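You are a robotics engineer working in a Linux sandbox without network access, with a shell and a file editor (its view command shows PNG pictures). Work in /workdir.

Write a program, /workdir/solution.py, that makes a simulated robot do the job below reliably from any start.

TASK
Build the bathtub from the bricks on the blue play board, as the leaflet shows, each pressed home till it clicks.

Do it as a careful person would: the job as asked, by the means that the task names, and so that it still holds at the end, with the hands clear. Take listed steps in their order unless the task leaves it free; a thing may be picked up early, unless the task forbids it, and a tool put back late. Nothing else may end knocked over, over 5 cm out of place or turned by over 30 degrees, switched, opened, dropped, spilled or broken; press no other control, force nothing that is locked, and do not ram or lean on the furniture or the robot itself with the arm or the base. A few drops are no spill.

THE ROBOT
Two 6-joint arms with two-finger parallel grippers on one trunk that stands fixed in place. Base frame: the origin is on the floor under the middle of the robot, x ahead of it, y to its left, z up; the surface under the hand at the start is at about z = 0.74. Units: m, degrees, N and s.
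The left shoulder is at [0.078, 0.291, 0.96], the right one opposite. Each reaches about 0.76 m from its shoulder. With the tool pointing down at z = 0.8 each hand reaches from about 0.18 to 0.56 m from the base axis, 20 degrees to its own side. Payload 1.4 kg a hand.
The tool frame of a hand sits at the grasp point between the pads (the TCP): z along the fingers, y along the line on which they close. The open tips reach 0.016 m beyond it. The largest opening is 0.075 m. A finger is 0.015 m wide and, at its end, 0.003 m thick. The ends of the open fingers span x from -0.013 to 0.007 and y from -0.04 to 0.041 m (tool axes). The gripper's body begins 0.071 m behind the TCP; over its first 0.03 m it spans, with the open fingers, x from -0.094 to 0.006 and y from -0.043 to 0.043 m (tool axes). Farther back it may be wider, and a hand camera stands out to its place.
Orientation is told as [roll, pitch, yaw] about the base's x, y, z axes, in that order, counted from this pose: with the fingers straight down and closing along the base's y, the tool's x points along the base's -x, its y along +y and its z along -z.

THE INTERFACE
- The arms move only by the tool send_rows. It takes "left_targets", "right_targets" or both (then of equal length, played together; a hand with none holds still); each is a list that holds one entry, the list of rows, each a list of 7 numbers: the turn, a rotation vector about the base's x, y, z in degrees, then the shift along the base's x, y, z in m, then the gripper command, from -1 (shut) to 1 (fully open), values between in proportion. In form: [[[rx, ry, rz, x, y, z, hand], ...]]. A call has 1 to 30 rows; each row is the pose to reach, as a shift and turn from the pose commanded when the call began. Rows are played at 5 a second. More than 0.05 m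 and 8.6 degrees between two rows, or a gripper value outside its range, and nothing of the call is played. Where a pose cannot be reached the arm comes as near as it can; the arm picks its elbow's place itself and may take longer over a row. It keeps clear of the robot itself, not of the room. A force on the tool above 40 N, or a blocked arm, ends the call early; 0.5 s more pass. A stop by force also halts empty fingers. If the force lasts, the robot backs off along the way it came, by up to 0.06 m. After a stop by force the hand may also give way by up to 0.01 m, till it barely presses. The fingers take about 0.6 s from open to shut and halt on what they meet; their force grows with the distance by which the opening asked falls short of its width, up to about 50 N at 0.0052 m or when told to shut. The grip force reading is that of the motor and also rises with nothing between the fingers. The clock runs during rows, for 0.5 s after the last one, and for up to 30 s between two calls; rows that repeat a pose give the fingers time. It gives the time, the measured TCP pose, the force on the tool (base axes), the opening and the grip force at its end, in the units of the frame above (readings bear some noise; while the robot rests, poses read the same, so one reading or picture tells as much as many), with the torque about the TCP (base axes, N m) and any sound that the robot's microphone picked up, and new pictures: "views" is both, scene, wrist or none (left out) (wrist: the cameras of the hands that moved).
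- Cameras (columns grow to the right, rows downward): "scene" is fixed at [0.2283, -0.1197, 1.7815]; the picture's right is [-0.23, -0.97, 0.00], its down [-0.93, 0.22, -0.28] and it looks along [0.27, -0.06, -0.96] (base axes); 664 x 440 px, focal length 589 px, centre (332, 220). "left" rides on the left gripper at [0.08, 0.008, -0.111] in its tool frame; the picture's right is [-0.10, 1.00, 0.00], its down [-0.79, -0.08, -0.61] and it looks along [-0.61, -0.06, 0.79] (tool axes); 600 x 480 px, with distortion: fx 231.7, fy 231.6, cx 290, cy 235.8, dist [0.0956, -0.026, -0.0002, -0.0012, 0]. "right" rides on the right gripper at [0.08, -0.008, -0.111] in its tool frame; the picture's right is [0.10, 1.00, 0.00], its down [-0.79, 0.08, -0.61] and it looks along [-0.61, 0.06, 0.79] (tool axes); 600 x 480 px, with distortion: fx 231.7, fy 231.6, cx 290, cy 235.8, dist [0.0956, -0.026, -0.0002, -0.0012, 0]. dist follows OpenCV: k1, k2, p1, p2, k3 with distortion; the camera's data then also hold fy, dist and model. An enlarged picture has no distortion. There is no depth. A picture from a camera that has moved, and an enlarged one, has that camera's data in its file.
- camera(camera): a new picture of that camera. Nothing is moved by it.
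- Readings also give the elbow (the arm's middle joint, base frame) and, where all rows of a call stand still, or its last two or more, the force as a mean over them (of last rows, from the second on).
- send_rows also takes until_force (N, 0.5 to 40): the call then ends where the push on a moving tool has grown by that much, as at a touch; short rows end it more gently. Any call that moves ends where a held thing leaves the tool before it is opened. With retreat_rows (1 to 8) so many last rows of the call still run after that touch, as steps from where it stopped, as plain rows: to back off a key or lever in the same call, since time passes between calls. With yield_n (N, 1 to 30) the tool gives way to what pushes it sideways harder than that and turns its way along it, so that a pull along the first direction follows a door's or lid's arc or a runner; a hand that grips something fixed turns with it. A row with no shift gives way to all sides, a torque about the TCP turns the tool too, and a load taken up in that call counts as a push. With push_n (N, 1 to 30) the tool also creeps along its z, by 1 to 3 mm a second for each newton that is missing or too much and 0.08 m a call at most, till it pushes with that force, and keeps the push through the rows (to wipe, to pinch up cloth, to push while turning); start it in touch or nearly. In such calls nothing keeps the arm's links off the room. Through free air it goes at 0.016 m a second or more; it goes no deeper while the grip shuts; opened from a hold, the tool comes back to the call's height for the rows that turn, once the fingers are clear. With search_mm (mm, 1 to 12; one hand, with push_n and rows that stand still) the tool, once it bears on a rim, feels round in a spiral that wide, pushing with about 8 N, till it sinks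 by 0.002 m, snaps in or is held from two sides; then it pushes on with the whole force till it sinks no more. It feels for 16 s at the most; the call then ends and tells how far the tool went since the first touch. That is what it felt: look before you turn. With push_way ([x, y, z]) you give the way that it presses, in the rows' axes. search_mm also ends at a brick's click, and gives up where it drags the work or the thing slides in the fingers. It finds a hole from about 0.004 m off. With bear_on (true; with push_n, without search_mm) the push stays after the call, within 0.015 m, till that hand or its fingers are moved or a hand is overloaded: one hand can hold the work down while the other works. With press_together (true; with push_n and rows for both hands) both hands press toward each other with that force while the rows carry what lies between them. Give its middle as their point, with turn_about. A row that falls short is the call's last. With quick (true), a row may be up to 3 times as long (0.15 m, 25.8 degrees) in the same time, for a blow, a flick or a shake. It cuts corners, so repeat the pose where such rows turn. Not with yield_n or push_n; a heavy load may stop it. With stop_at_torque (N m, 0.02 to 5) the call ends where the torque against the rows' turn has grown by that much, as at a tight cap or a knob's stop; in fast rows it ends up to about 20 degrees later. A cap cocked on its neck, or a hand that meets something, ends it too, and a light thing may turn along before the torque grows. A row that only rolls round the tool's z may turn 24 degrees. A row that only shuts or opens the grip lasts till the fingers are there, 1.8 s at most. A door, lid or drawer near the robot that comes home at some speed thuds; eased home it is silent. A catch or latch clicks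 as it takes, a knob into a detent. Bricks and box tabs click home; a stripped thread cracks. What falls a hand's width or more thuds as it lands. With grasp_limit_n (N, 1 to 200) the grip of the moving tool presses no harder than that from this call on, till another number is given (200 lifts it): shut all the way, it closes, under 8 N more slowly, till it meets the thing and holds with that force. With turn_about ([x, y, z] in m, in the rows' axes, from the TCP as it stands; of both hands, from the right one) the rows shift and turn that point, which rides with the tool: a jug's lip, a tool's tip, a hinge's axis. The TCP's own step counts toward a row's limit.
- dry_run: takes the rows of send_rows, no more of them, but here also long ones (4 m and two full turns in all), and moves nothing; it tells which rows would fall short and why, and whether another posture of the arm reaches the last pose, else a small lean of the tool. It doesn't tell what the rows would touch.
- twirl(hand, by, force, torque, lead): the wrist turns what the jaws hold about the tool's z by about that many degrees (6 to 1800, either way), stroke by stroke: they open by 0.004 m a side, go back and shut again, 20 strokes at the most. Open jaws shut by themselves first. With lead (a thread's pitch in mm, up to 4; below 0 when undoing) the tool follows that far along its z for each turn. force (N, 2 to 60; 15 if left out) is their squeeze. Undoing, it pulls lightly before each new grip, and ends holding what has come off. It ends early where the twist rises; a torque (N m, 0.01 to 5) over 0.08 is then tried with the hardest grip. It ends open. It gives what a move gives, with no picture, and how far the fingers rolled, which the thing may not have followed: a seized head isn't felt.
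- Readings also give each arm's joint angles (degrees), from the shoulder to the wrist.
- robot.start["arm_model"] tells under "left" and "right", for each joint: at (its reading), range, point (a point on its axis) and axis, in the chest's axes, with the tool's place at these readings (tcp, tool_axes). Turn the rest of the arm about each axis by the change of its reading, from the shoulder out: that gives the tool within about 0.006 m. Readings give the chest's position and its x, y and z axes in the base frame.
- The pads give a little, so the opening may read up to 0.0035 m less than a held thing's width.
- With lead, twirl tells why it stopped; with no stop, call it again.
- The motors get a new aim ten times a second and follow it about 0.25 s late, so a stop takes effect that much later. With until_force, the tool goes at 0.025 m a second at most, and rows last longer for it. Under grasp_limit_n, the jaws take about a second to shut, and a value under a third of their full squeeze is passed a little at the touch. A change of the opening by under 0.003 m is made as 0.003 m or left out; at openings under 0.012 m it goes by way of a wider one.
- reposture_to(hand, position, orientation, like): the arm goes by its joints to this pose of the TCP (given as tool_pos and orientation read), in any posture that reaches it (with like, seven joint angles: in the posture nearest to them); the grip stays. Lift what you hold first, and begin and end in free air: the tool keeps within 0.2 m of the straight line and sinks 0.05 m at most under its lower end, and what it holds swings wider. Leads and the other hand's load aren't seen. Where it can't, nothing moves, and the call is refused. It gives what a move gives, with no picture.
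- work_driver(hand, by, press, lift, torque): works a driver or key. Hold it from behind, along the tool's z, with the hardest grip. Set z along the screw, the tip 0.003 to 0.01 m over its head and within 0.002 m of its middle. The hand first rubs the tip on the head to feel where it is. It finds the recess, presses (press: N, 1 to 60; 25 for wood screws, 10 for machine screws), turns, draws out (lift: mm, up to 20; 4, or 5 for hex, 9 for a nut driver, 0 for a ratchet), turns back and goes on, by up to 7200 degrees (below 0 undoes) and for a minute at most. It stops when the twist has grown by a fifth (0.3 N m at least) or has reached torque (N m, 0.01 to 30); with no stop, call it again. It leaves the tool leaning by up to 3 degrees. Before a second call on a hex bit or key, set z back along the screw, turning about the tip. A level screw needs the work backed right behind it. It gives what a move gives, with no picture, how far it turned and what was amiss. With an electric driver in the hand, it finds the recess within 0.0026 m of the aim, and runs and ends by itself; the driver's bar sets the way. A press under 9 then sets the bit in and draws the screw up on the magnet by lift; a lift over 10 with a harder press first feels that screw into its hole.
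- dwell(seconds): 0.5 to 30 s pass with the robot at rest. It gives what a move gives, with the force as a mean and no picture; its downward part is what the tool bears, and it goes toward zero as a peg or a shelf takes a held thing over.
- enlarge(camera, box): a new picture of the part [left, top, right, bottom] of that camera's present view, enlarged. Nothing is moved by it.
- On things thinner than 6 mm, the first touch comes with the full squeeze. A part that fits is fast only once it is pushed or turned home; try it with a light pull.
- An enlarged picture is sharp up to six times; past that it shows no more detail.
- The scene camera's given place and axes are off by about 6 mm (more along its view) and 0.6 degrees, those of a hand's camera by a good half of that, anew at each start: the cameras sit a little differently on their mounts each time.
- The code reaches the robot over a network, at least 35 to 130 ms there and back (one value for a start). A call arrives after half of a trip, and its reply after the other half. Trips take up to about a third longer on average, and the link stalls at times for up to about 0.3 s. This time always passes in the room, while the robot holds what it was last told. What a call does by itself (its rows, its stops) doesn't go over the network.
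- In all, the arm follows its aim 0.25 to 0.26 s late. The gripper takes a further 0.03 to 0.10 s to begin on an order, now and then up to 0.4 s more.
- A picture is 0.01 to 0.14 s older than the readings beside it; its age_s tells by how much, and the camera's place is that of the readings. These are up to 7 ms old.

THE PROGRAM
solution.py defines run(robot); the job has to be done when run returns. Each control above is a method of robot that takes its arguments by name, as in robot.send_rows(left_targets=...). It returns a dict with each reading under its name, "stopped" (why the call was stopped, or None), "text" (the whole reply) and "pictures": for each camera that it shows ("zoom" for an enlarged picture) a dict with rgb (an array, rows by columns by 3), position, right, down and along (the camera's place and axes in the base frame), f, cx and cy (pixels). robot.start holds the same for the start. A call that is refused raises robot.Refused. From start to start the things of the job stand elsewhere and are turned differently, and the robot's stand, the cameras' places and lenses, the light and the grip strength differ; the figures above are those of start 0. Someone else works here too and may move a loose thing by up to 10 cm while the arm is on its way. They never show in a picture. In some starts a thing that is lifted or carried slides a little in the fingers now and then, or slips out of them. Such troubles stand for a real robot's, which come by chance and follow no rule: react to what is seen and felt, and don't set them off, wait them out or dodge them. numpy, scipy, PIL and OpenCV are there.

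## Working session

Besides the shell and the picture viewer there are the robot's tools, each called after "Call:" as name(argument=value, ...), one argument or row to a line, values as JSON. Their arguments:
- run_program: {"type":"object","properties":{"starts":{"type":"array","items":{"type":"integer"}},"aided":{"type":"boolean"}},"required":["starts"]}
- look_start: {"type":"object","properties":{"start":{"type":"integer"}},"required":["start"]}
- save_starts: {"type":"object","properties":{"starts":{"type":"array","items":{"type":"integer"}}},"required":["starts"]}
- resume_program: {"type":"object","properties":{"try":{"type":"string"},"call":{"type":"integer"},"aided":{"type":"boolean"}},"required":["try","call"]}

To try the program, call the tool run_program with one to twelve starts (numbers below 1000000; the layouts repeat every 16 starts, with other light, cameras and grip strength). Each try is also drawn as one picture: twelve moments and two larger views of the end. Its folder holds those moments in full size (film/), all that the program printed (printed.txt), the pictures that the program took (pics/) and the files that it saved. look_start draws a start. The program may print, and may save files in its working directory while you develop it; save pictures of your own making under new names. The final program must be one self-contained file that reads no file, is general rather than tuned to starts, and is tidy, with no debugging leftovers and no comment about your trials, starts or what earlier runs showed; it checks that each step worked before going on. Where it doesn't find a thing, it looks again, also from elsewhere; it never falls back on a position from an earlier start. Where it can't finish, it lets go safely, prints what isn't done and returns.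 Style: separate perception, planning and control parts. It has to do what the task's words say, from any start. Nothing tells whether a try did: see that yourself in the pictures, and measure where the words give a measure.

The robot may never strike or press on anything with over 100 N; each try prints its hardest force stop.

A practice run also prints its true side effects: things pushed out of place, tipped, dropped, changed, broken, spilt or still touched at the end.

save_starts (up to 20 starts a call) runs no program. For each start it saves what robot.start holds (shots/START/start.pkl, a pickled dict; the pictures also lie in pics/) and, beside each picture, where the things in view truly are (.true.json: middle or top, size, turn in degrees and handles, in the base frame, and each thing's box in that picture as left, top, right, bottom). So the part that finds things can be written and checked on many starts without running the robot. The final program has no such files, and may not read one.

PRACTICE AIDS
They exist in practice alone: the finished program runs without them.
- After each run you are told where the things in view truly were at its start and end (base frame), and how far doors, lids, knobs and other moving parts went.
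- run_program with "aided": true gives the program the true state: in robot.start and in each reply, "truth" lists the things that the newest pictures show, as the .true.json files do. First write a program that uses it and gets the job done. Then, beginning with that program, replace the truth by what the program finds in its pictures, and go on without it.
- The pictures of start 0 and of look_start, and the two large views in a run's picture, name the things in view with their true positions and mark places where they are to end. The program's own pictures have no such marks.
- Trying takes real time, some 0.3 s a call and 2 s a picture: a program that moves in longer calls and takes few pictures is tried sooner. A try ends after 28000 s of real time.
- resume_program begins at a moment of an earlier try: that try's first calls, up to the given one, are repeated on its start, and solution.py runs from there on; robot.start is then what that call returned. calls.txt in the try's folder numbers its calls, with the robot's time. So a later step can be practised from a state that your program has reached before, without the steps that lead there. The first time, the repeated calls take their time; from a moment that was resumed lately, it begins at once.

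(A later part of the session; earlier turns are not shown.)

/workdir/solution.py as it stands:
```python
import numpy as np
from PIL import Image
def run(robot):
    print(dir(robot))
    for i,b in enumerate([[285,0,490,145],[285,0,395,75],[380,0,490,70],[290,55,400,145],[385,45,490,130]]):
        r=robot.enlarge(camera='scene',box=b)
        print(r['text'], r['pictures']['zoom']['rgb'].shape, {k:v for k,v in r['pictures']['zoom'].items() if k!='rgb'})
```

View /workdir/pics/leaf.png

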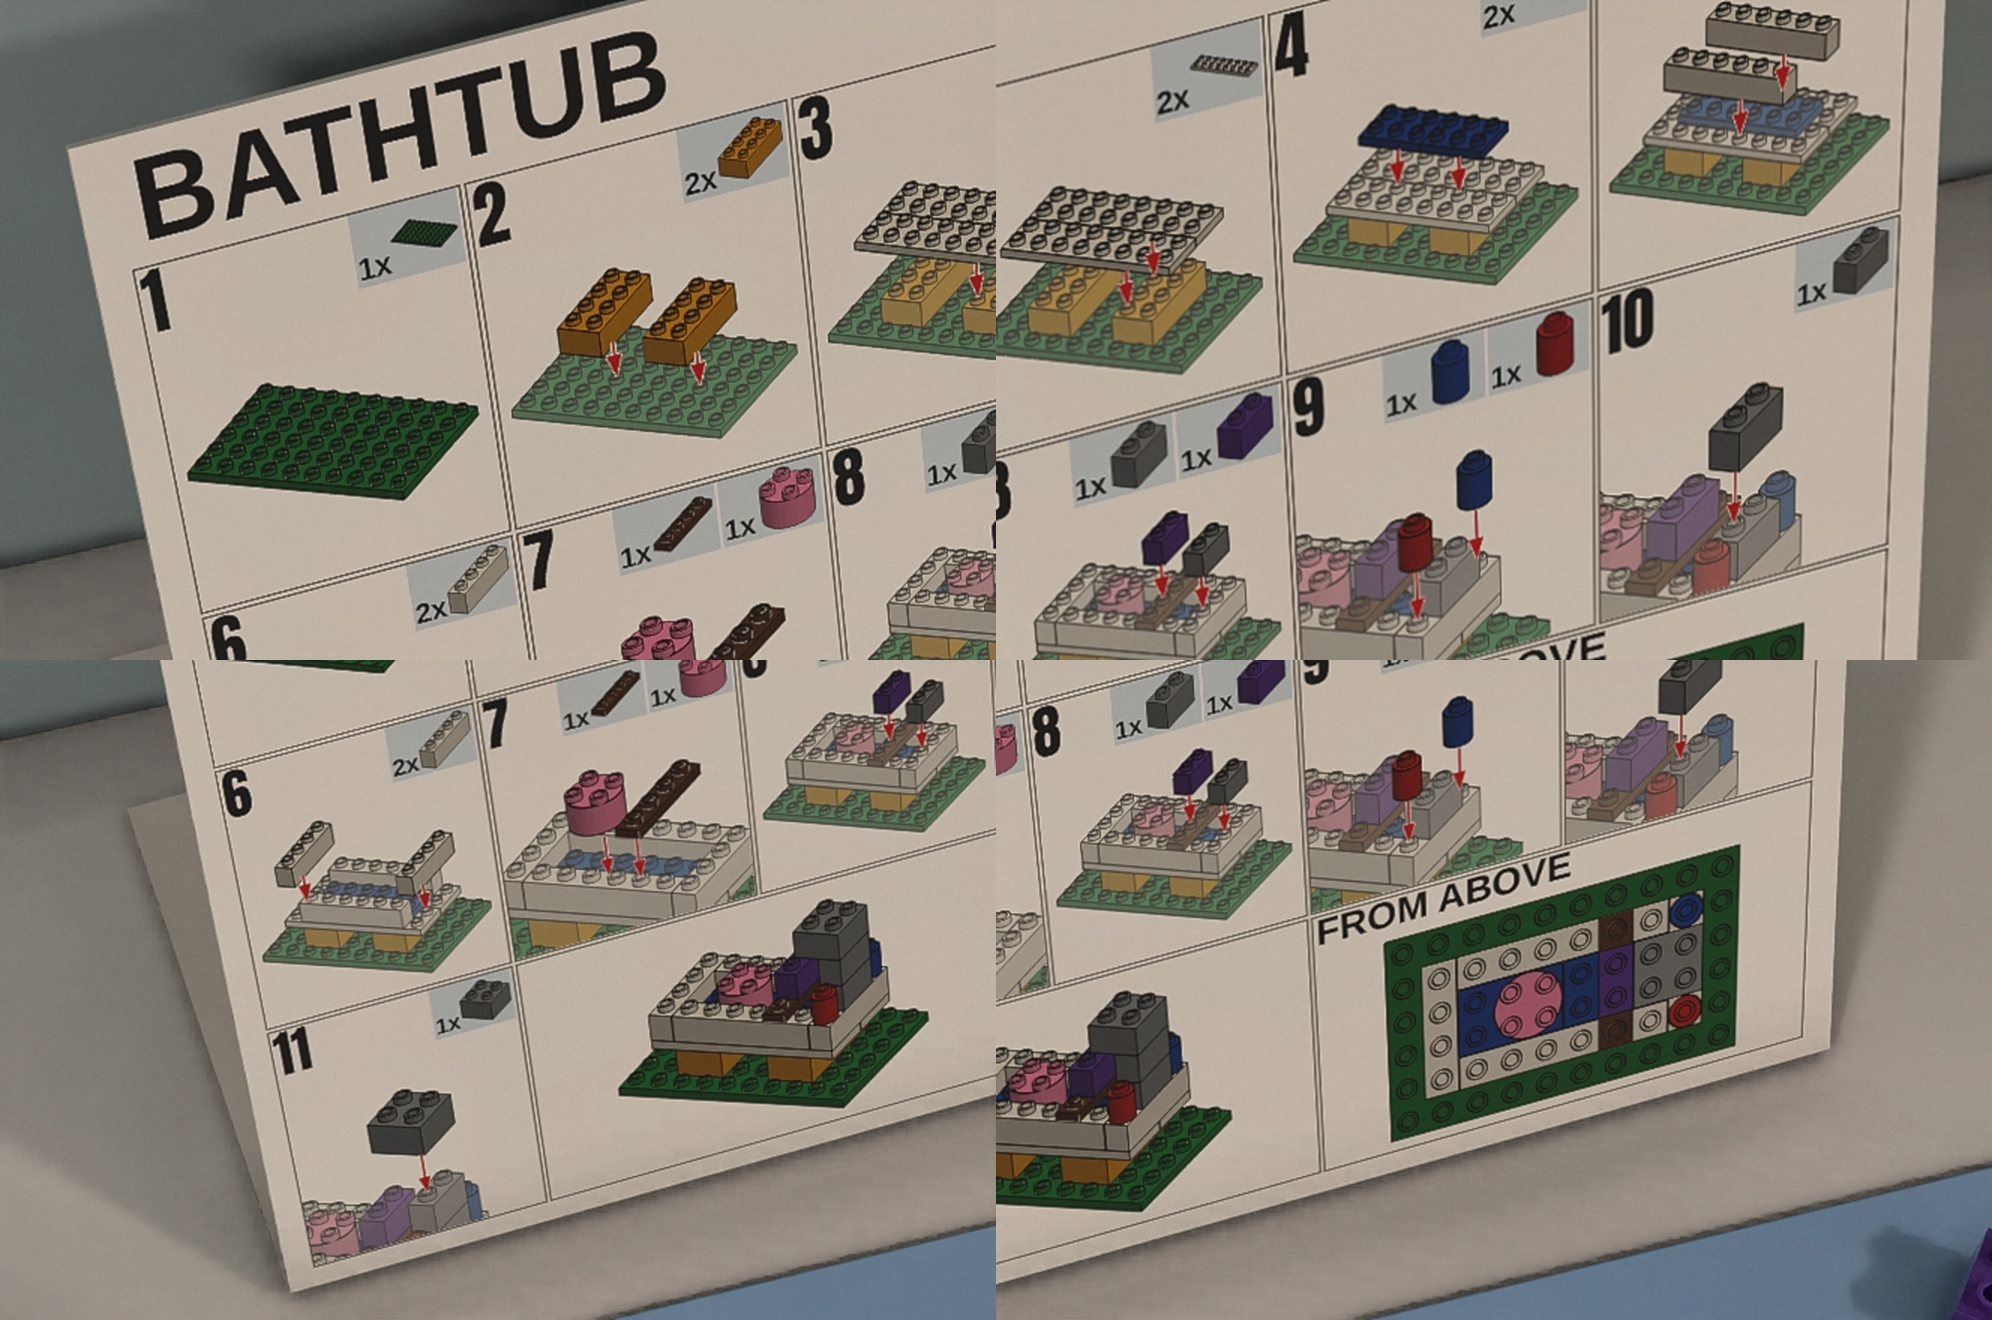

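```bash
mkdir -p /workdir/dev; cd /workdir; cat > dev/kin0.py <<'E'
import numpy as np
from scipy.spatial.transform import Rotation as Rot
R0=np.diag([-1.,1.,-1.])
def ori2R(o): return Rot.from_euler('xyz',o,degrees=True).as_matrix()@R0
def R2ori(R): return Rot.from_matrix(R@R0.T).as_euler('xyz',degrees=True)
class Arm:
    def __init__(s,robot,side):
        s.robot=robot; s.side=side; s.r=robot.start
        s.p=s.mp(); s.R=s.mR(); s.g=1.0
    def mp(s): return np.array(s.r[s.side+'_tool_pos'])
    def mR(s): return ori2R(s.r[s.side+'_orientation'])
    def rows(s,p,R,g,step=0.03,astep=6,hold=0,n=None):
        dp=np.array(p)-s.p; rv=Rot.from_matrix(R@s.R.T).as_rotvec(degrees=True)
        n=n or int(max(1,np.ceil(np.linalg.norm(dp)/step),np.ceil(np.linalg.norm(rv)/astep)))
        rows=[[*map(float,rv*k/n),*map(float,dp*k/n),float(g)] for k in range(1,n+1)]
        return rows+[rows[-1]]*hold
    def go(s,p=None,R=None,g=None,step=0.03,astep=6,hold=0,n=None,say=True,**kw):
        p=s.p if p is None else np.array(p,float); R=s.R if R is None else R; g=s.g if g is None else g
        s.r=s.robot.send_rows(**{s.side+'_targets':[s.rows(p,R,g,step,astep,hold,n)]},**kw)
        s.p=p; s.R=R; s.g=g
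        if say: print('t',s.r['time'],'cmd',np.round(p*1000,1),'err',np.round((s.mp()-p)*1000,1),'rot',np.round(Rot.from_matrix(s.mR()@R.T).as_rotvec(degrees=True),1),'F',s.r[s.side+'_ft_force'],'q',s.r[s.side+'_joint angles'],'w',s.r[s.side+'_gripper_width'],s.r['stopped'])
        return s.r
E
cat dev/kin0.py > solution.py; cat >> solution.py <<'E'
import time,os
def run(robot):
    print(os.getcwd(), os.cpu_count())
    a=Arm(robot,'right')
    t=time.time()
    r=a.go([0.45,-0.2,0.90],ori2R([0,0,0])); print(r['text']); print([k for k in r]); print(time.time()-t)
    t=time.time()
    r=a.go([0.47,-0.2,0.82],ori2R([0,0,0]),views='wrist'); print(r['text']); print(time.time()-t)
    t=time.time()
    r=robot.enlarge(camera='right',box=[170,100,410,292]); print(r['text'], r['pictures']['zoom']['rgb'].shape); print(time.time()-t)
    r=robot.enlarge(camera='right',box=[0,0,600,480]); print(r['text'], r['pictures']['zoom']['rgb'].shape)
    print('--- small steps')
    for ax in range(3):
        for sg in (1,-1,-1,1):
            for k in range(4):
                d=np.zeros(3); d[ax]=0.0015*sg
                a.go(a.p+d)
    for g in (0.5,0,-0.5,-0.8,-1):
        r=a.go(g=g,hold=3); print(r['right_grip_force'])
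    r=robot.enlarge(camera='right',box=[200,150,380,294])
    r=robot.camera(camera='right'); print(r['text'])
    r=robot.dry_run(right_targets=[[[0,0,0,0.05,0,0,1],[0,0,0,0.2,0,0,1]]]); print(r)
    print(time.time()-t)
E
```

```text
(no output)
```

Call:
run_program(
  starts=[10],
)

```text
start 10: the program ran to its end; ended at 54 s after 60 calls; force stops 0; side effects: none; picture: runs/004_start10/film.png
truly, at the start (base frame, m): green base plate middle [0.508, -0.229, 0.753], turned 113.0 degrees; yellow two-by-four brick middle [0.637, 0.096, 0.759], turned -133.0 degrees; yellow two-by-four brick middle [0.469, 0.16, 0.759], turned -90.0 degrees; white two-by-eight building plate middle [0.444, -0.544, 0.753], turned -88.0 degrees; white two-by-eight building plate middle [0.526, 0.033, 0.753], turned 90.0 degrees; blue two-by-three building plate middle [0.605, -0.534, 0.753], turned 96.0 degrees; blue two-by-three building plate middle [0.62, -0.475, 0.753], turned 180.0 degrees; white one-by-six brick middle [0.444, -0.442, 0.759], turned -1.0 degrees; white one-by-six brick middle [0.575, 0.037, 0.759], turned -91.0 degrees; white one-by-four brick middle [0.526, -0.379, 0.759], turned 64.0 degrees; white one-by-four brick middle [0.425, -0.003, 0.748], turned -100.0 degrees; pink round brick middle [0.642, -0.05, 0.759], turned 65.0 degrees; brown one-by-four building plate middle [0.52, 0.157, 0.753], turned 87.0 degrees; purple one-by-two brick middle [0.614, -0.386, 0.759], turned 98.0 degrees; grey one-by-two brick middle [0.514, -0.595, 0.759], turned -175.0 degrees; red round brick middle [0.545, -0.07, 0.759], turned 179.0 degrees
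truly, at the end (base frame, m): green base plate middle [0.508, -0.229, 0.753], turned 113.0 degrees; yellow two-by-four brick middle [0.637, 0.096, 0.759], turned -133.0 degrees; yellow two-by-four brick middle [0.469, 0.16, 0.759], turned -90.0 degrees; white two-by-eight building plate middle [0.444, -0.544, 0.753], turned -88.0 degrees; white two-by-eight building plate middle [0.526, 0.033, 0.753], turned 90.0 degrees; blue two-by-three building plate middle [0.605, -0.534, 0.753], turned 96.0 degrees; blue two-by-three building plate middle [0.62, -0.475, 0.753], turned 180.0 degrees; white one-by-six brick middle [0.444, -0.442, 0.759], turned -1.0 degrees; white one-by-six brick middle [0.575, 0.037, 0.759], turned -91.0 degrees; white one-by-four brick middle [0.526, -0.379, 0.759], turned 64.0 degrees; white one-by-four brick middle [0.425, -0.003, 0.748], turned -100.0 degrees; pink round brick middle [0.642, -0.05, 0.759], turned 65.0 degrees; brown one-by-four building plate middle [0.52, 0.157, 0.753], turned 87.0 degrees; purple one-by-two brick middle [0.614, -0.386, 0.759], turned 98.0 degrees; grey one-by-two brick middle [0.514, -0.595, 0.759], turned -175.0 degrees; red round brick middle [0.545, -0.07, 0.759], turned 179.0 degrees
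] err [0.2 0.1 3.6] rot [0.2 0.  0. ] F [-1.0, -0.6, 0.8] q [12.3, 49.8, 0.0, 69.3, 60.9, 89.8, 12.3] w 0.0749 None
t 39.4 cmd [ 470.  -200.   818.5] err [0.8 0.1 4.1] rot [ 0.3 -0.2  0. ] F [1.1, -0.2, -0.3] q [12.3, 49.7, 0.0, 69.6, 60.4, 89.8, 12.3] w 0.0749 None
t 40.2 cmd [ 470. -200.  817.] err [1.2 0.2 5.2] rot [ 0.3 -0.3  0. ] F [0.3, -1.2, 0.3] q [12.3, 49.8, 0.0, 69.6, 60.3, 89.8, 12.3] w 0.0749 None
t 41.1 cmd [ 470.  -200.   815.5] err [1.2 0.2 5.1] rot [ 0.3 -0.5  0. ] F [2.4, -0.2, 0.9] q [12.4, 49.7, 0.0, 70.0, 59.7, 89.8, 12.3] w 0.0749 None
t 41.9 cmd [ 470. -200.  814.] err [1.6 0.2 5.5] rot [ 0.3 -0.6  0. ] F [-0.6, -0.8, 0.7] q [12.3, 49.8, 0.0, 70.1, 59.4, 89.8, 12.3] w 0.0749 None
t 42.8 cmd [ 470.  -200.   815.5] err [ 1.6 -0.4  4.2] rot [ 0.3 -0.6 -0.1] F [-0.3, 0.0, -0.3] q [12.3, 49.8, 0.0, 70.1, 59.5, 89.8, 12.3] w 0.0749 None
t 43.6 cmd [ 470. -200.  817.] err [ 1.4 -0.3  2.8] rot [ 0.3 -0.5 -0.1] F [0.7, 0.2, 0.4] q [12.3, 49.8, 0.0, 70.1, 59.5, 89.8, 12.3] w 0.0749 None
t 44.5 cmd [ 470.  -200.   818.5] err [ 0.6 -0.7  1.3] rot [ 0.3 -0.3 -0.1] F [-1.7, 0.1, 0.5] q [12.2, 49.8, 0.0, 70.1, 59.8, 89.8, 12.3] w 0.0749 None
t 45.4 cmd [ 470. -200.  820.] err [ 0.3 -0.8  0. ] rot [ 0.2 -0.2 -0.1] F [-1.3, 0.4, -0.1] q [12.2, 49.8, 0.0, 70.1, 59.9, 89.8, 12.3] w 0.0749 None
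t 47.0 cmd [ 470. -200.  820.] err [-0.9 -1.3  0.4] rot [ 0.2  0.1 -0.1] F [-1.9, -0.5, 0.5] q [12.2, 49.8, 0.0, 70.1, 60.2, 89.8, 12.3] w 0.056 None
0.0
t 48.7 cmd [ 470. -200.  820.] err [-0.7 -1.4  0.4] rot [ 0.2 -0.  -0.1] F [0.2, -0.4, 0.1] q [12.2, 49.8, 0.0, 70.1, 60.1, 89.8, 12.3] w 0.0381 None
0.1
t 50.4 cmd [ 470. -200.  820.] err [-0.6 -1.4  0.4] rot [ 0.2 -0.  -0.1] F [0.3, 0.0, 0.5] q [12.2, 49.8, 0.0, 70.1, 60.1, 89.8, 12.3] w 0.0189 None
0.2
t 51.8 cmd [ 470. -200.  820.] err [-0.6 -1.4  0.4] rot [ 0.2 -0.  -0.1] F [-0.9, 1.3, -0.3] q [12.2, 49.8, 0.0, 70.1, 60.1, 89.8, 12.3] w 0.008 None
0.1
t 53.4 cmd [ 470. -200.  820.] err [-0.6 -1.4  0.4] rot [ 0.2 -0.  -0.1] F [-0.5, 0.5, 1.2] q [12.2, 49.8, 0.0, 70.1, 60.1, 89.8, 12.3] w 0.0 None
41.5
taken
{'stopped': None, 'text': 'right hand would fall short: row 2 (row 2: joint 4 at its end (1 is at the shoulder); short by 0.136 m and 0.0 degrees; no clear posture reaches the last pose from here)', 'right hand would fall short': 'row 2 (row 2: joint 4 at its end (1 is at the shoulder); short by 0.136 m and 0.0 degrees; no clear posture reaches the last pose from here)', 'pictures': {}}
112.3507924079895
```

```bash
cd /workdir; head -100 runs/004_start10/printed.txt | cut -c1-260; ls runs/004_start10/pics
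```

```text
/workdir/runs/004_start10 2
t 3.2 cmd [ 450. -200.  900.] err [-1.5 -1.6 -0.1] rot [ 0.3 -0.2  0. ] F [-3.7, -0.6, -1.1] q [12.7, 40.4, 0.0, 68.1, 71.2, 89.8, 12.7] w 0.0749 None
time: 3.2
left_tool_pos: [0.3089, 0.1263, 0.9637]
left_orientation: [-0.5, -0.2, -0.2]
left_ft_force: [-0.6, -0.1, 1.1]
left_torque: [-0.02, 0.02, -0.01]
left_gripper_width: 0.0749
left_grip_force: 0.0
left_joint angles: [30.6, 14.7, 0.0, 91.6, 73.3, 89.7, 30.4]
left_elbow: [0.135, 0.2558, 1.215]
right_tool_pos: [0.4485, -0.2016, 0.8999]
right_orientation: [0.3, -0.2, 0.0]
right_ft_force: [-3.7, -0.6, -1.1]
right_torque: [0.03, -0.03, 0.06]
right_gripper_width: 0.0749
right_grip_force: 0.1
right_joint angles: [12.7, 40.4, 0.0, 68.1, 71.2, 89.8, 12.7]
right_elbow: [0.2461, -0.2581, 1.161]
right joints allow a turn about the tool's z of: [100.0, -130.0]
chest position: [-0.0002, 0.0, 0.9601]
chest axes: [[1.0, 0.0, 0.0], [0.0, 1.0, 0.0], [0.0, 0.0, 1.0]]
['stopped', 'text', 'time', 'left_tool_pos', 'left_orientation', 'left_ft_force', 'left_torque', 'left_gripper_width', 'left_grip_force', 'left_joint angles', 'left_elbow', 'right_tool_pos', 'right_orientation', 'right_ft_force', 'right_torque', 'right_gripper
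4.305369853973389
t 4.5 cmd [ 470. -200.  820.] err [0.1 2.1 6.9] rot [ 0.4 -0.5 -0.2] F [-1.0, -0.8, 0.0] q [12.6, 49.1, 0.0, 69.7, 60.7, 89.8, 12.7] w 0.0749 None
time: 4.5
left_tool_pos: [0.3088, 0.1262, 0.9637]
left_orientation: [-0.5, -0.2, -0.2]
left_ft_force: [-0.3, 0.7, -0.3]
left_torque: [0.01, -0.02, -0.03]
left_gripper_width: 0.0749
left_grip_force: 0.1
left_joint angles: [30.6, 14.7, 0.0, 91.6, 73.3, 89.7, 30.4]
left_elbow: [0.135, 0.2558, 1.215]
right_tool_pos: [0.4701, -0.1979, 0.8269]
right_orientation: [0.4, -0.5, -0.2]
right_ft_force: [-1.0, -0.8, 0.0]
right_torque: [-0.01, 0.0, -0.01]
right_gripper_width: 0.0749
right_grip_force: 0.0
right_joint angles: [12.6, 49.1, 0.0, 69.7, 60.7, 89.8, 12.7]
right_elbow: [0.2739, -0.252, 1.133]
right joints allow a turn about the tool's z of: [100.0, -130.0]
chest position: [-0.0002, 0.0, 0.9601]
chest axes: [[1.0, 0.0, 0.0], [0.0, 1.0, 0.0], [0.0, 0.0, 1.0]]
2.7155933380126953
2.55 times; it has an f, cx and cy of its own (479, 600, 3)
1.050297498703003
1.06 times; it has an f, cx and cy of its own (479, 600, 3)
--- small steps
t 5.6 cmd [ 471.5 -200.   820. ] err [-2.5  1.3  2.8] rot [ 0.2  0.1 -0.2] F [-2.7, -0.4, 0.2] q [12.5, 49.7, 0.0, 69.6, 60.7, 89.8, 12.7] w 0.0749 None
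t 6.5 cmd [ 473. -200.  820.] err [-2.   2.1  2.4] rot [ 0.3 -0.1 -0.2] F [-2.5, -0.2, -0.3] q [12.5, 50.1, 0.0, 69.0, 60.8, 89.8, 12.7] w 0.0749 None
t 7.3 cmd [ 474.5 -200.   820. ] err [-0.8  1.9  2.8] rot [ 0.3 -0.2 -0.2] F [-2.9, -1.3, -0.3] q [12.4, 50.6, 0.0, 68.0, 61.1, 89.8, 12.6] w 0.0749 None
t 8.2 cmd [ 476. -200.  820.] err [-0.5  1.9  2.4] rot [ 0.3 -0.2 -0.2] F [-2.6, -1.0, 0.3] q [12.4, 51.0, 0.0, 67.3, 61.4, 89.8, 12.6] w 0.0749 None
t 9.0 cmd [ 474.5 -200.   820. ] err [1.4 2.  2.6] rot [ 0.3 -0.4 -0.2] F [0.1, -0.1, -0.7] q [12.4, 50.9, 0.0, 67.3, 61.3, 89.8, 12.6] w 0.0749 None
t 9.9 cmd [ 473. -200.  820.] err [1.1 1.7 1. ] rot [ 0.2 -0.  -0.2] F [1.2, -0.1, 0.3] q [12.4, 50.9, 0.0, 67.7, 61.2, 89.8, 12.6] w 0.0749 None
t 10.7 cmd [ 471.5 -200.   820. ] err [ 0.4  1.4 -0.5] rot [ 0.2  0.3 -0.2] F [1.5, 0.5, 0.7] q [12.4, 50.9, 0.0, 68.2, 61.2, 89.8, 12.6] w 0.0749 None
t 11.6 cmd [ 470. -200.  820.] err [-2.4  0.7 -4.5] rot [ 0.   1.  -0.2] F [2.5, 1.1, -0.3] q [12.5, 50.9, 0.0, 69.4, 60.7, 89.8, 12.6] w 0.0749 None
t 12.4 cmd [ 468.5 -200.   820. ] err [-2.2  0.9 -5.7] rot [ 0.   1.  -0.1] F [3.1, -0.1, -0.2] q [12.5, 50.7, 0.0, 70.0, 60.3, 89.8, 12.6] w 0.0749 None
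t 13.2 cmd [ 467. -200.  820.] err [-2.   0.5 -4.7] rot [ 0.   1.  -0.1] F [2.1, 0.6, -0.8] q [12.5, 50.3, 0.0, 70.5, 60.2, 89.8, 12.6] w 0.0749 None
t 14.1 cmd [ 465.5 -200.   820. ] err [-1.4  0.5 -4.7] rot [ 0.   1.  -0.1] F [2.6, 0.5, -0.3] q [12.6, 50.0, 0.0, 71.0, 60.0, 89.8, 12.6] w 0.0749 None
t 14.9 cmd [ 464. -200.  820.] err [-1.7  0.4 -5.1] rot [ 0.   1.  -0.1] F [2.6, 0.3, -0.1] q [12.6, 49.6, 0.0, 71.8, 59.5, 89.8, 12.6] w 0.0749 None
t 15.8 cmd [ 465.5 -200.   820. ] err [-3.5  0.2 -5.2] rot [ 0.   1.1 -0.1] F [0.4, 0.5, -0.2] q [12.5, 49.7, 0.0, 71.8, 59.6, 89.8, 12.6] w 0.0749 None
t 16.6 cmd [ 467. -200.  820.] err [-5.  -0.4 -5.2] rot [ 0.   1.1 -0.1] F [-0.7, -0.5, -0.6] q [12.5, 49.7, 0.0, 71.8, 59.6, 89.8, 12.6] w 0.0749 None
t 17.4 cmd [ 468.5 -200.   820. ] err [-2.5  0.2 -2.4] rot [ 0.1  0.4 -0.2] F [-2.1, -0.3, -0.6] q [12.5, 49.7, 0.0, 71.0, 59.7, 89.8, 12.6] w 0.0749 None
t 18.3 cmd [ 470. -200.  820.] err [-1.6  0.7  0. ] rot [ 0.2  0.1 -0.2] F [-3.0, -0.5, -0.3] q [12.4, 49.7, 0.0, 70.3, 60.0, 89.8, 12.6] w 0.0749 None
t 19.1 cmd [ 470.  -198.5  820. ] err [-1.6 -0.1  0.5] rot [ 0.2  0.1 -0.1] F [-1.4, -0.2, 0.1] q [12.5, 49.7, 0.0, 70.2, 60.1, 89.8, 12.6] w 0.0749 None
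t 19.9 cmd [ 470. -197.  820.] err [-1.4 -0.8  0.6] rot [0.2 0.  0. ] F [-1.7, -0.4, 0.1] q [12.7, 49.7, 0.0, 70.2, 60.1, 89.8, 12.7] w 0.0749 None
t 20.8 cmd [ 470.  -195.5  820. ] err [-1.3 -1.3  1.8] rot [0.2 0.  0. ] F [-2.3, -1.7, 0.3] q [12.7, 49.7, 0.0, 69.8, 60.4, 89.8, 12.8] w 0.0749 None
t 21.7 cmd [ 470. -194.  820.] err [-1.  -1.8  2.3] rot [ 0.3 -0.1  0. ] F [-1.9, -1.2, 0.5] q [12.9, 49.7, 0.0, 69.7, 60.5, 89.8, 12.9] w 0.0749 None
t 22.5 cmd [ 470.  -195.5  820. ] err [-0.7 -0.6  2.4] rot [ 0.3 -0.1  0. ] F [-0.7, -0.2, -0.8] q [12.8, 49.7, 0.0, 69.7, 60.5, 89.8, 12.9] w 0.0749 None
t 23.4 cmd [ 470. -197.  820.] err [-0.4  0.   2.5] rot [ 0.3 -0.1 -0.1] F [-0.6, 0.5, 0.5] q [12.7, 49.7, 0.0, 69.7, 60.5, 89.8, 12.9] w 0.0749 None
t 24.2 cmd [ 470.  -198.5  820. ] err [-0.2  0.9  2.6] rot [ 0.3 -0.2 -0.2] F [0.6, -0.4, 0.5] q [12.6, 49.7, 0.0, 69.7, 60.4, 89.8, 12.8] w 0.0749 None
t 25.1 cmd [ 470. -200.  820.] err [-0.3  1.7  2.5] rot [ 0.3 -0.1 -0.2] F [-0.7, -0.1, -0.5] q [12.6, 49.7, 0.0, 69.7, 60.5, 89.8, 12.8] w 0.0749 None
t 25.9 cmd [ 470.  -201.5  820. ] err [-0.2  2.7  2.5] rot [ 0.3 -0.1 -0.2] F [-2.5, -0.4, 0.5] q [12.5, 49.7, 0.0, 69.6, 60.5, 89.8, 12.7] w 0.0749 None
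t 26.7 cmd [ 470. -203.  820.] err [0.2 3.  2.5] rot [ 0.3 -0.1 -0.2] F [0.5, 0.2, 0.6] q [12.3, 49.7, 0.0, 69.7, 60.5, 89.8, 12.5] w 0.0749 None
t 27.6 cmd [ 470.  -204.5  820. ] err [0.3 3.7 2.6] rot [ 0.3 -0.1 -0.2] F [1.6, 0.8, 0.9] q [12.2, 49.7, 0.0, 69.7, 60.4, 89.8, 12.4] w 0.0749 None
t 28.5 cmd [ 470. -206.  820.] err [0.6 3.4 2.6] rot [ 0.2 -0.1 -0.2] F [0.9, 0.6, 0.7] q [12.0, 49.7, 0.0, 69.7, 60.4, 89.8, 12.2] w 0.0749 None
t 29.4 cmd [ 470.  -204.5  820. ] err [0.6 2.1 2.6] rot [ 0.3 -0.1 -0.2] F [0.5, 1.1, 0.8] q [12.0, 49.7, 0.0, 69.7, 60.4, 89.8, 12.2] w 0.0749 None
t 30.2 cmd [ 470. -203.  820.] err [0.2 1.  2.1] rot [ 0.2 -0.1 -0.1] F [-1.5, 0.3, -0.1] q [12.1, 49.7, 0.0, 69.7, 60.5, 89.8, 12.2] w 0.0749 None
t 31.0 cmd [ 470.  -201.5  820. ] err [0.4 0.2 2.5] rot [ 0.2 -0.1  0. ] F [-0.8, -0.5, 0.6] q [12.2, 49.7, 0.0, 69.7, 60.5, 89.8, 12.2] w 0.0749 None
t 31.9 cmd [ 470. -200.  820.] err [ 0.  -0.6  2.2] rot [0.2 0.  0. ] F [-2.1, -1.2, 0.1] q [12.3, 49.7, 0.0, 69.7, 60.5, 89.8, 12.3] w 0.0749 None
t 32.7 cmd [ 470.  -200.   821.5] err [ 0.2 -0.5  1.9] rot [0.2 0.  0. ] F [-3.1, -0.6, -0.2] q [12.3, 49.7, 0.0, 69.4, 60.7, 89.8, 12.3] w 0.0749 None
t 33.5 cmd [ 470. -200.  823.] err [ 0.3 -0.2  0.6] rot [ 0.3 -0.1  0. ] F [-0.8, 0.3, -0.7] q [12.3, 49.7, 0.0, 69.4, 60.7, 89.8, 12.3] w 0.0749 None
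t 34.4 cmd [ 470.  -200.   824.5] err [-1.  -0.7 -0.5] rot [ 0.2  0.3 -0. ] F [-1.2, 0.1, 0.0] q [12.3, 49.7, 0.0, 69.3, 61.2, 89.8, 12.3] w 0.0749 None
t 35.2 cmd [ 470. -200.  826.] err [-0.9 -0.8 -2. ] rot [ 0.2  0.2 -0. ] F [-0.9, -1.1, 0.3] q [12.3, 49.7, 0.0, 69.3, 61.2, 89.8, 12.3] w 0.0749 None
t 36.0 cmd [ 470.  -200.   824.5] err [-0.7 -0.4 -0.6] rot [ 0.2  0.2 -0. ] F [0.0, 0.4, -0.3] q [12.3, 49.7, 0.0, 69.3, 61.1, 89.8, 12.3] w 0.0749 None
t 36.9 cmd [ 470. -200.  823.] err [-0.6 -0.6  0.8] rot [ 0.2  0.2 -0. ] F [-0.9, 0.0, 0.0] q [12.3, 49.7, 0.0, 69.3, 61.1, 89.8, 12.3] w 0.0749 None
t 37.7 cmd [ 470.  -200.   821.5] err [0.  0.  2.2] rot [ 0.2  0.1 -0. ] F [-0.5, 0.3, 0.0] q [12.3, 49.7, 0.0, 69.3, 60.9, 89.8, 12.3] w 0.0749 None
t 38.6 cmd [ 470. -200.  820.] err [0.2 0.1 3.6] rot [0.2 0.  0. ] F [-1.0, -0.6, 0.8] q [12.3, 49.8, 0.0, 69.3, 60.9, 89.8, 12.3] w 0.0749 None
t 39.4 cmd [ 470.  -200.   818.5] err [0.8 0.1 4.1] rot [ 0.3 -0.2  0. ] F [1.1, -0.2, -0.3] q [12.3, 49.7, 0.0, 69.6, 60.4, 89.8, 12.3] w 0.0749 None
t 40.2 cmd [ 470. -200.  817.] err [1.2 0.2 5.2] rot [ 0.3 -0.3  0. ] F [0.3, -1.2, 0.3] q [12.3, 49.8, 0.0, 69.6, 60.3, 89.8, 12.3] w 0.0749 None
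t 41.1 cmd [ 470.  -200.   815.5] err [1.2 0.2 5.1] rot [ 0.3 -0.5  0. ] F [2.4, -0.2, 0.9] q [12.4, 49.7, 0.0, 70.0, 59.7, 89.8, 12.3] w 0.0749 None
t 41.9 cmd [ 470. -200.  814.] err [1.6 0.2 5.5] rot [ 0.3 -0.6  0. ] F [-0.6, -0.8, 0.7] q [12.3, 49.8, 0.0, 70.1, 59.4, 89.8, 12.3] w 0.0749 None
t 42.8 cmd [ 470.  -200.   815.5] err [ 1.6 -0.4  4.2] rot [ 0.3 -0.6 -0.1] F [-0.3, 0.0, -0.3] q [12.3, 49.8, 0.0, 70.1, 59.5, 89.8, 12.3] w 0.0749 None
t 43.6 cmd [ 470. -200.  817.] err [ 1.4 -0.3  2.8] rot [ 0.3 -0.5 -0.1] F [0.7, 0.2, 0.4] q [12.3, 49.8, 0.0, 70.1, 59.5, 89.8, 12.3] w 0.0749 None
t 44.5 cmd [ 470.  -200.   818.5] err [ 0.6 -0.7  1.3] rot [ 0.3 -0.3 -0.1] F [-1.7, 0.1, 0.5] q [12.2, 49.8, 0.0, 70.1, 59.8, 89.8, 12.3] w 0.0749 None
t 45.4 cmd [ 470. -200.  820.] err [ 0.3 -0.8  0. ] rot [ 0.2 -0.2 -0.1] F [-1.3, 0.4, -0.1] q [12.2, 49.8, 0.0, 70.1, 59.9, 89.8, 12.3] w 0.0749 None
t 47.0 cmd [ 470. -200.  820.] err [-0.9 -1.3  0.4] rot [ 0.2  0.1 -0.1] F [-1.9, -0.5, 0.5] q [12.2, 49.8, 0.0, 70.1, 60.2, 89.8, 12.3] w 0.056 None
0.0
000_left.json
000_left.png
000_right.json
000_right.png
000_scene.json
000_scene.png
002_right.json
002_right.png
003_zoom.json
003_zoom.png
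004_zoom.json
004_zoom.png
068_zoom.json
068_zoom.png
069_right.json
069_right.png
```

```bash
cd /workdir; python3 -c "
from PIL import Image
import numpy as np,glob
f=['002_right','003_zoom','068_zoom','069_right']
ims=[np.array(Image.open('runs/004_start10/pics/'+x+'.png').convert('RGB').resize((750,600),Image.LANCZOS)) for x in f]
a=np.vstack([np.hstack(ims[:2]),np.hstack(ims[2:])]).astype(float)
Image.fromarray(np.clip(a,0,255).astype('uint8')).save('pics/a.png')
"; cat runs/004_start10/pics/003_zoom.json
```

```text
{"position": [0.3899, -0.207, 0.9381], "right": [-0.0937, 0.9956, 0.0065], "down": [0.7802, 0.0693, 0.6217], "along": [0.6185, 0.0633, -0.7832], "f": 590.0, "cx": 299.4, "cy": 336.2, "age_s": 0.029}
```

View /workdir/pics/a.png

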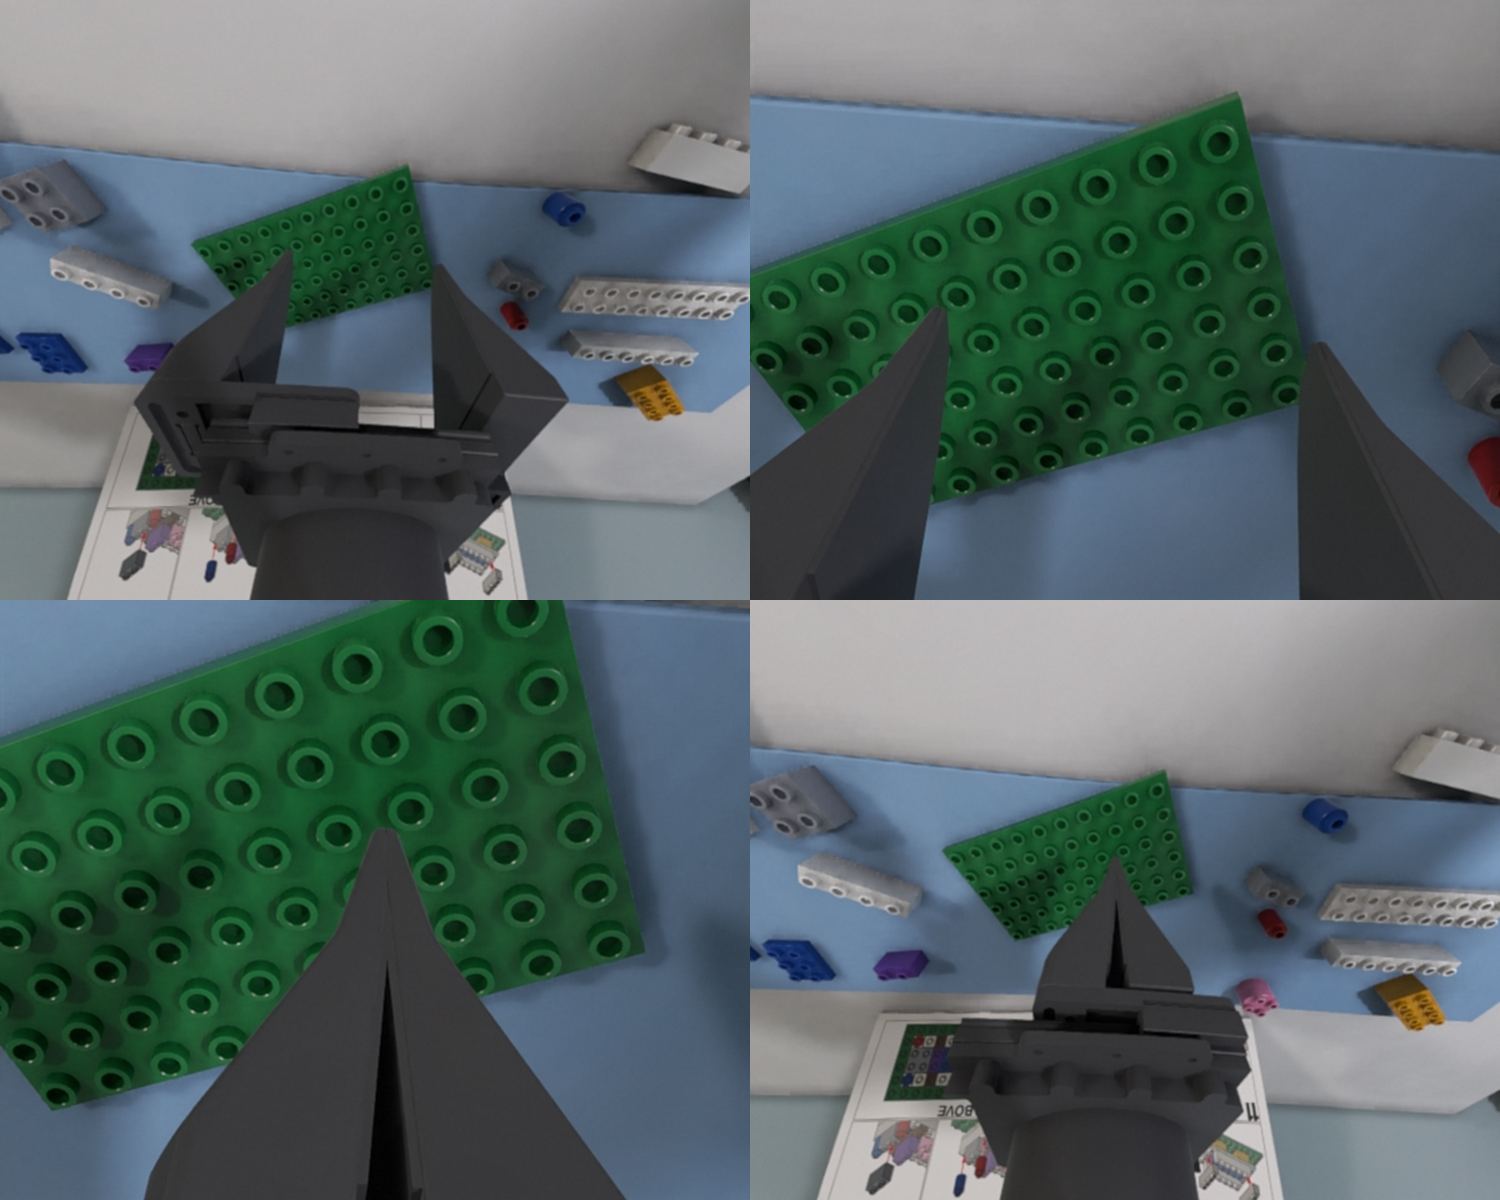

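```bash
cd /workdir; cat > dev/rec.py <<'E'
import pickle,time
class Rec:
    def __init__(s,robot): s.robot=robot; s.start=robot.start; s.log=[('start',{},robot.start)]; s.Refused=robot.Refused
    def __getattr__(s,n):
        def f(**kw):
            r=getattr(s.robot,n)(**kw); s.log.append((n,kw,r)); return r
        return f
    def save(s): pickle.dump(s.log,open('log.pkl','wb'))
E
cat dev/kin0.py dev/rec.py > solution.py; cat >> solution.py <<'E'
def run(robot):
    robot=Rec(robot); t=time.time(); print('begin',time.strftime('%X'))
    tr=robot.start['truth']; print(type(tr), str(tr)[:300])
    th=tr['things'] if isinstance(tr,dict) and 'things' in tr else tr
    if isinstance(th,dict): th=[x for v in th.values() for x in (v['things'] if isinstance(v,dict) else v)]
    c=np.array([x for x in th if x['name'].startswith('green')][0]['centre'])
    a=Arm(robot,'right')
    a.go([0.42,-0.25,0.92],ori2R([0,0,0]),say=False)
    poses=[(0,0,0,-.03,0,.08),(0,0,0,-.03,0,.04),(0,0,0,-.08,0,.12),(0,0,45,-.03,0,.05),(0,0,90,-.02,0,.05),(0,-25,90,-.02,0,.05),(0,0,30,-.03,0,.05),(0,0,0,-.03,0,.05),(0,0,-45,-.03,0,.05),(0,0,-90,-.02,0,.05),(0,0,-45,-.03,0,.05),
       (0,-20,0,0,0,.05),(0,-40,0,0,0,.05),(0,-20,0,0,0,.05),(20,0,0,-.03,0,.05),(-20,0,0,-.03,0,.05),(0,0,0,-.03,0,.05),(0,10,0,-.08,0,.05),(0,0,0,-.03,0.06,.05),(0,0,0,-.03,-0.06,.05)]
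    for i,p in enumerate(poses):
        a.go(c+p[3:],ori2R(p[:3]),g=[1,1,0.5,-1,1,0][i%6],hold=3,say=False)
        robot.enlarge(camera='right',box=[140,90,440,330])
    robot.enlarge(camera='scene',box=[200,100,500,300])
    print('end',time.strftime('%X'),time.time()-t)
    robot.save()
E
```

```text
(no output)
```

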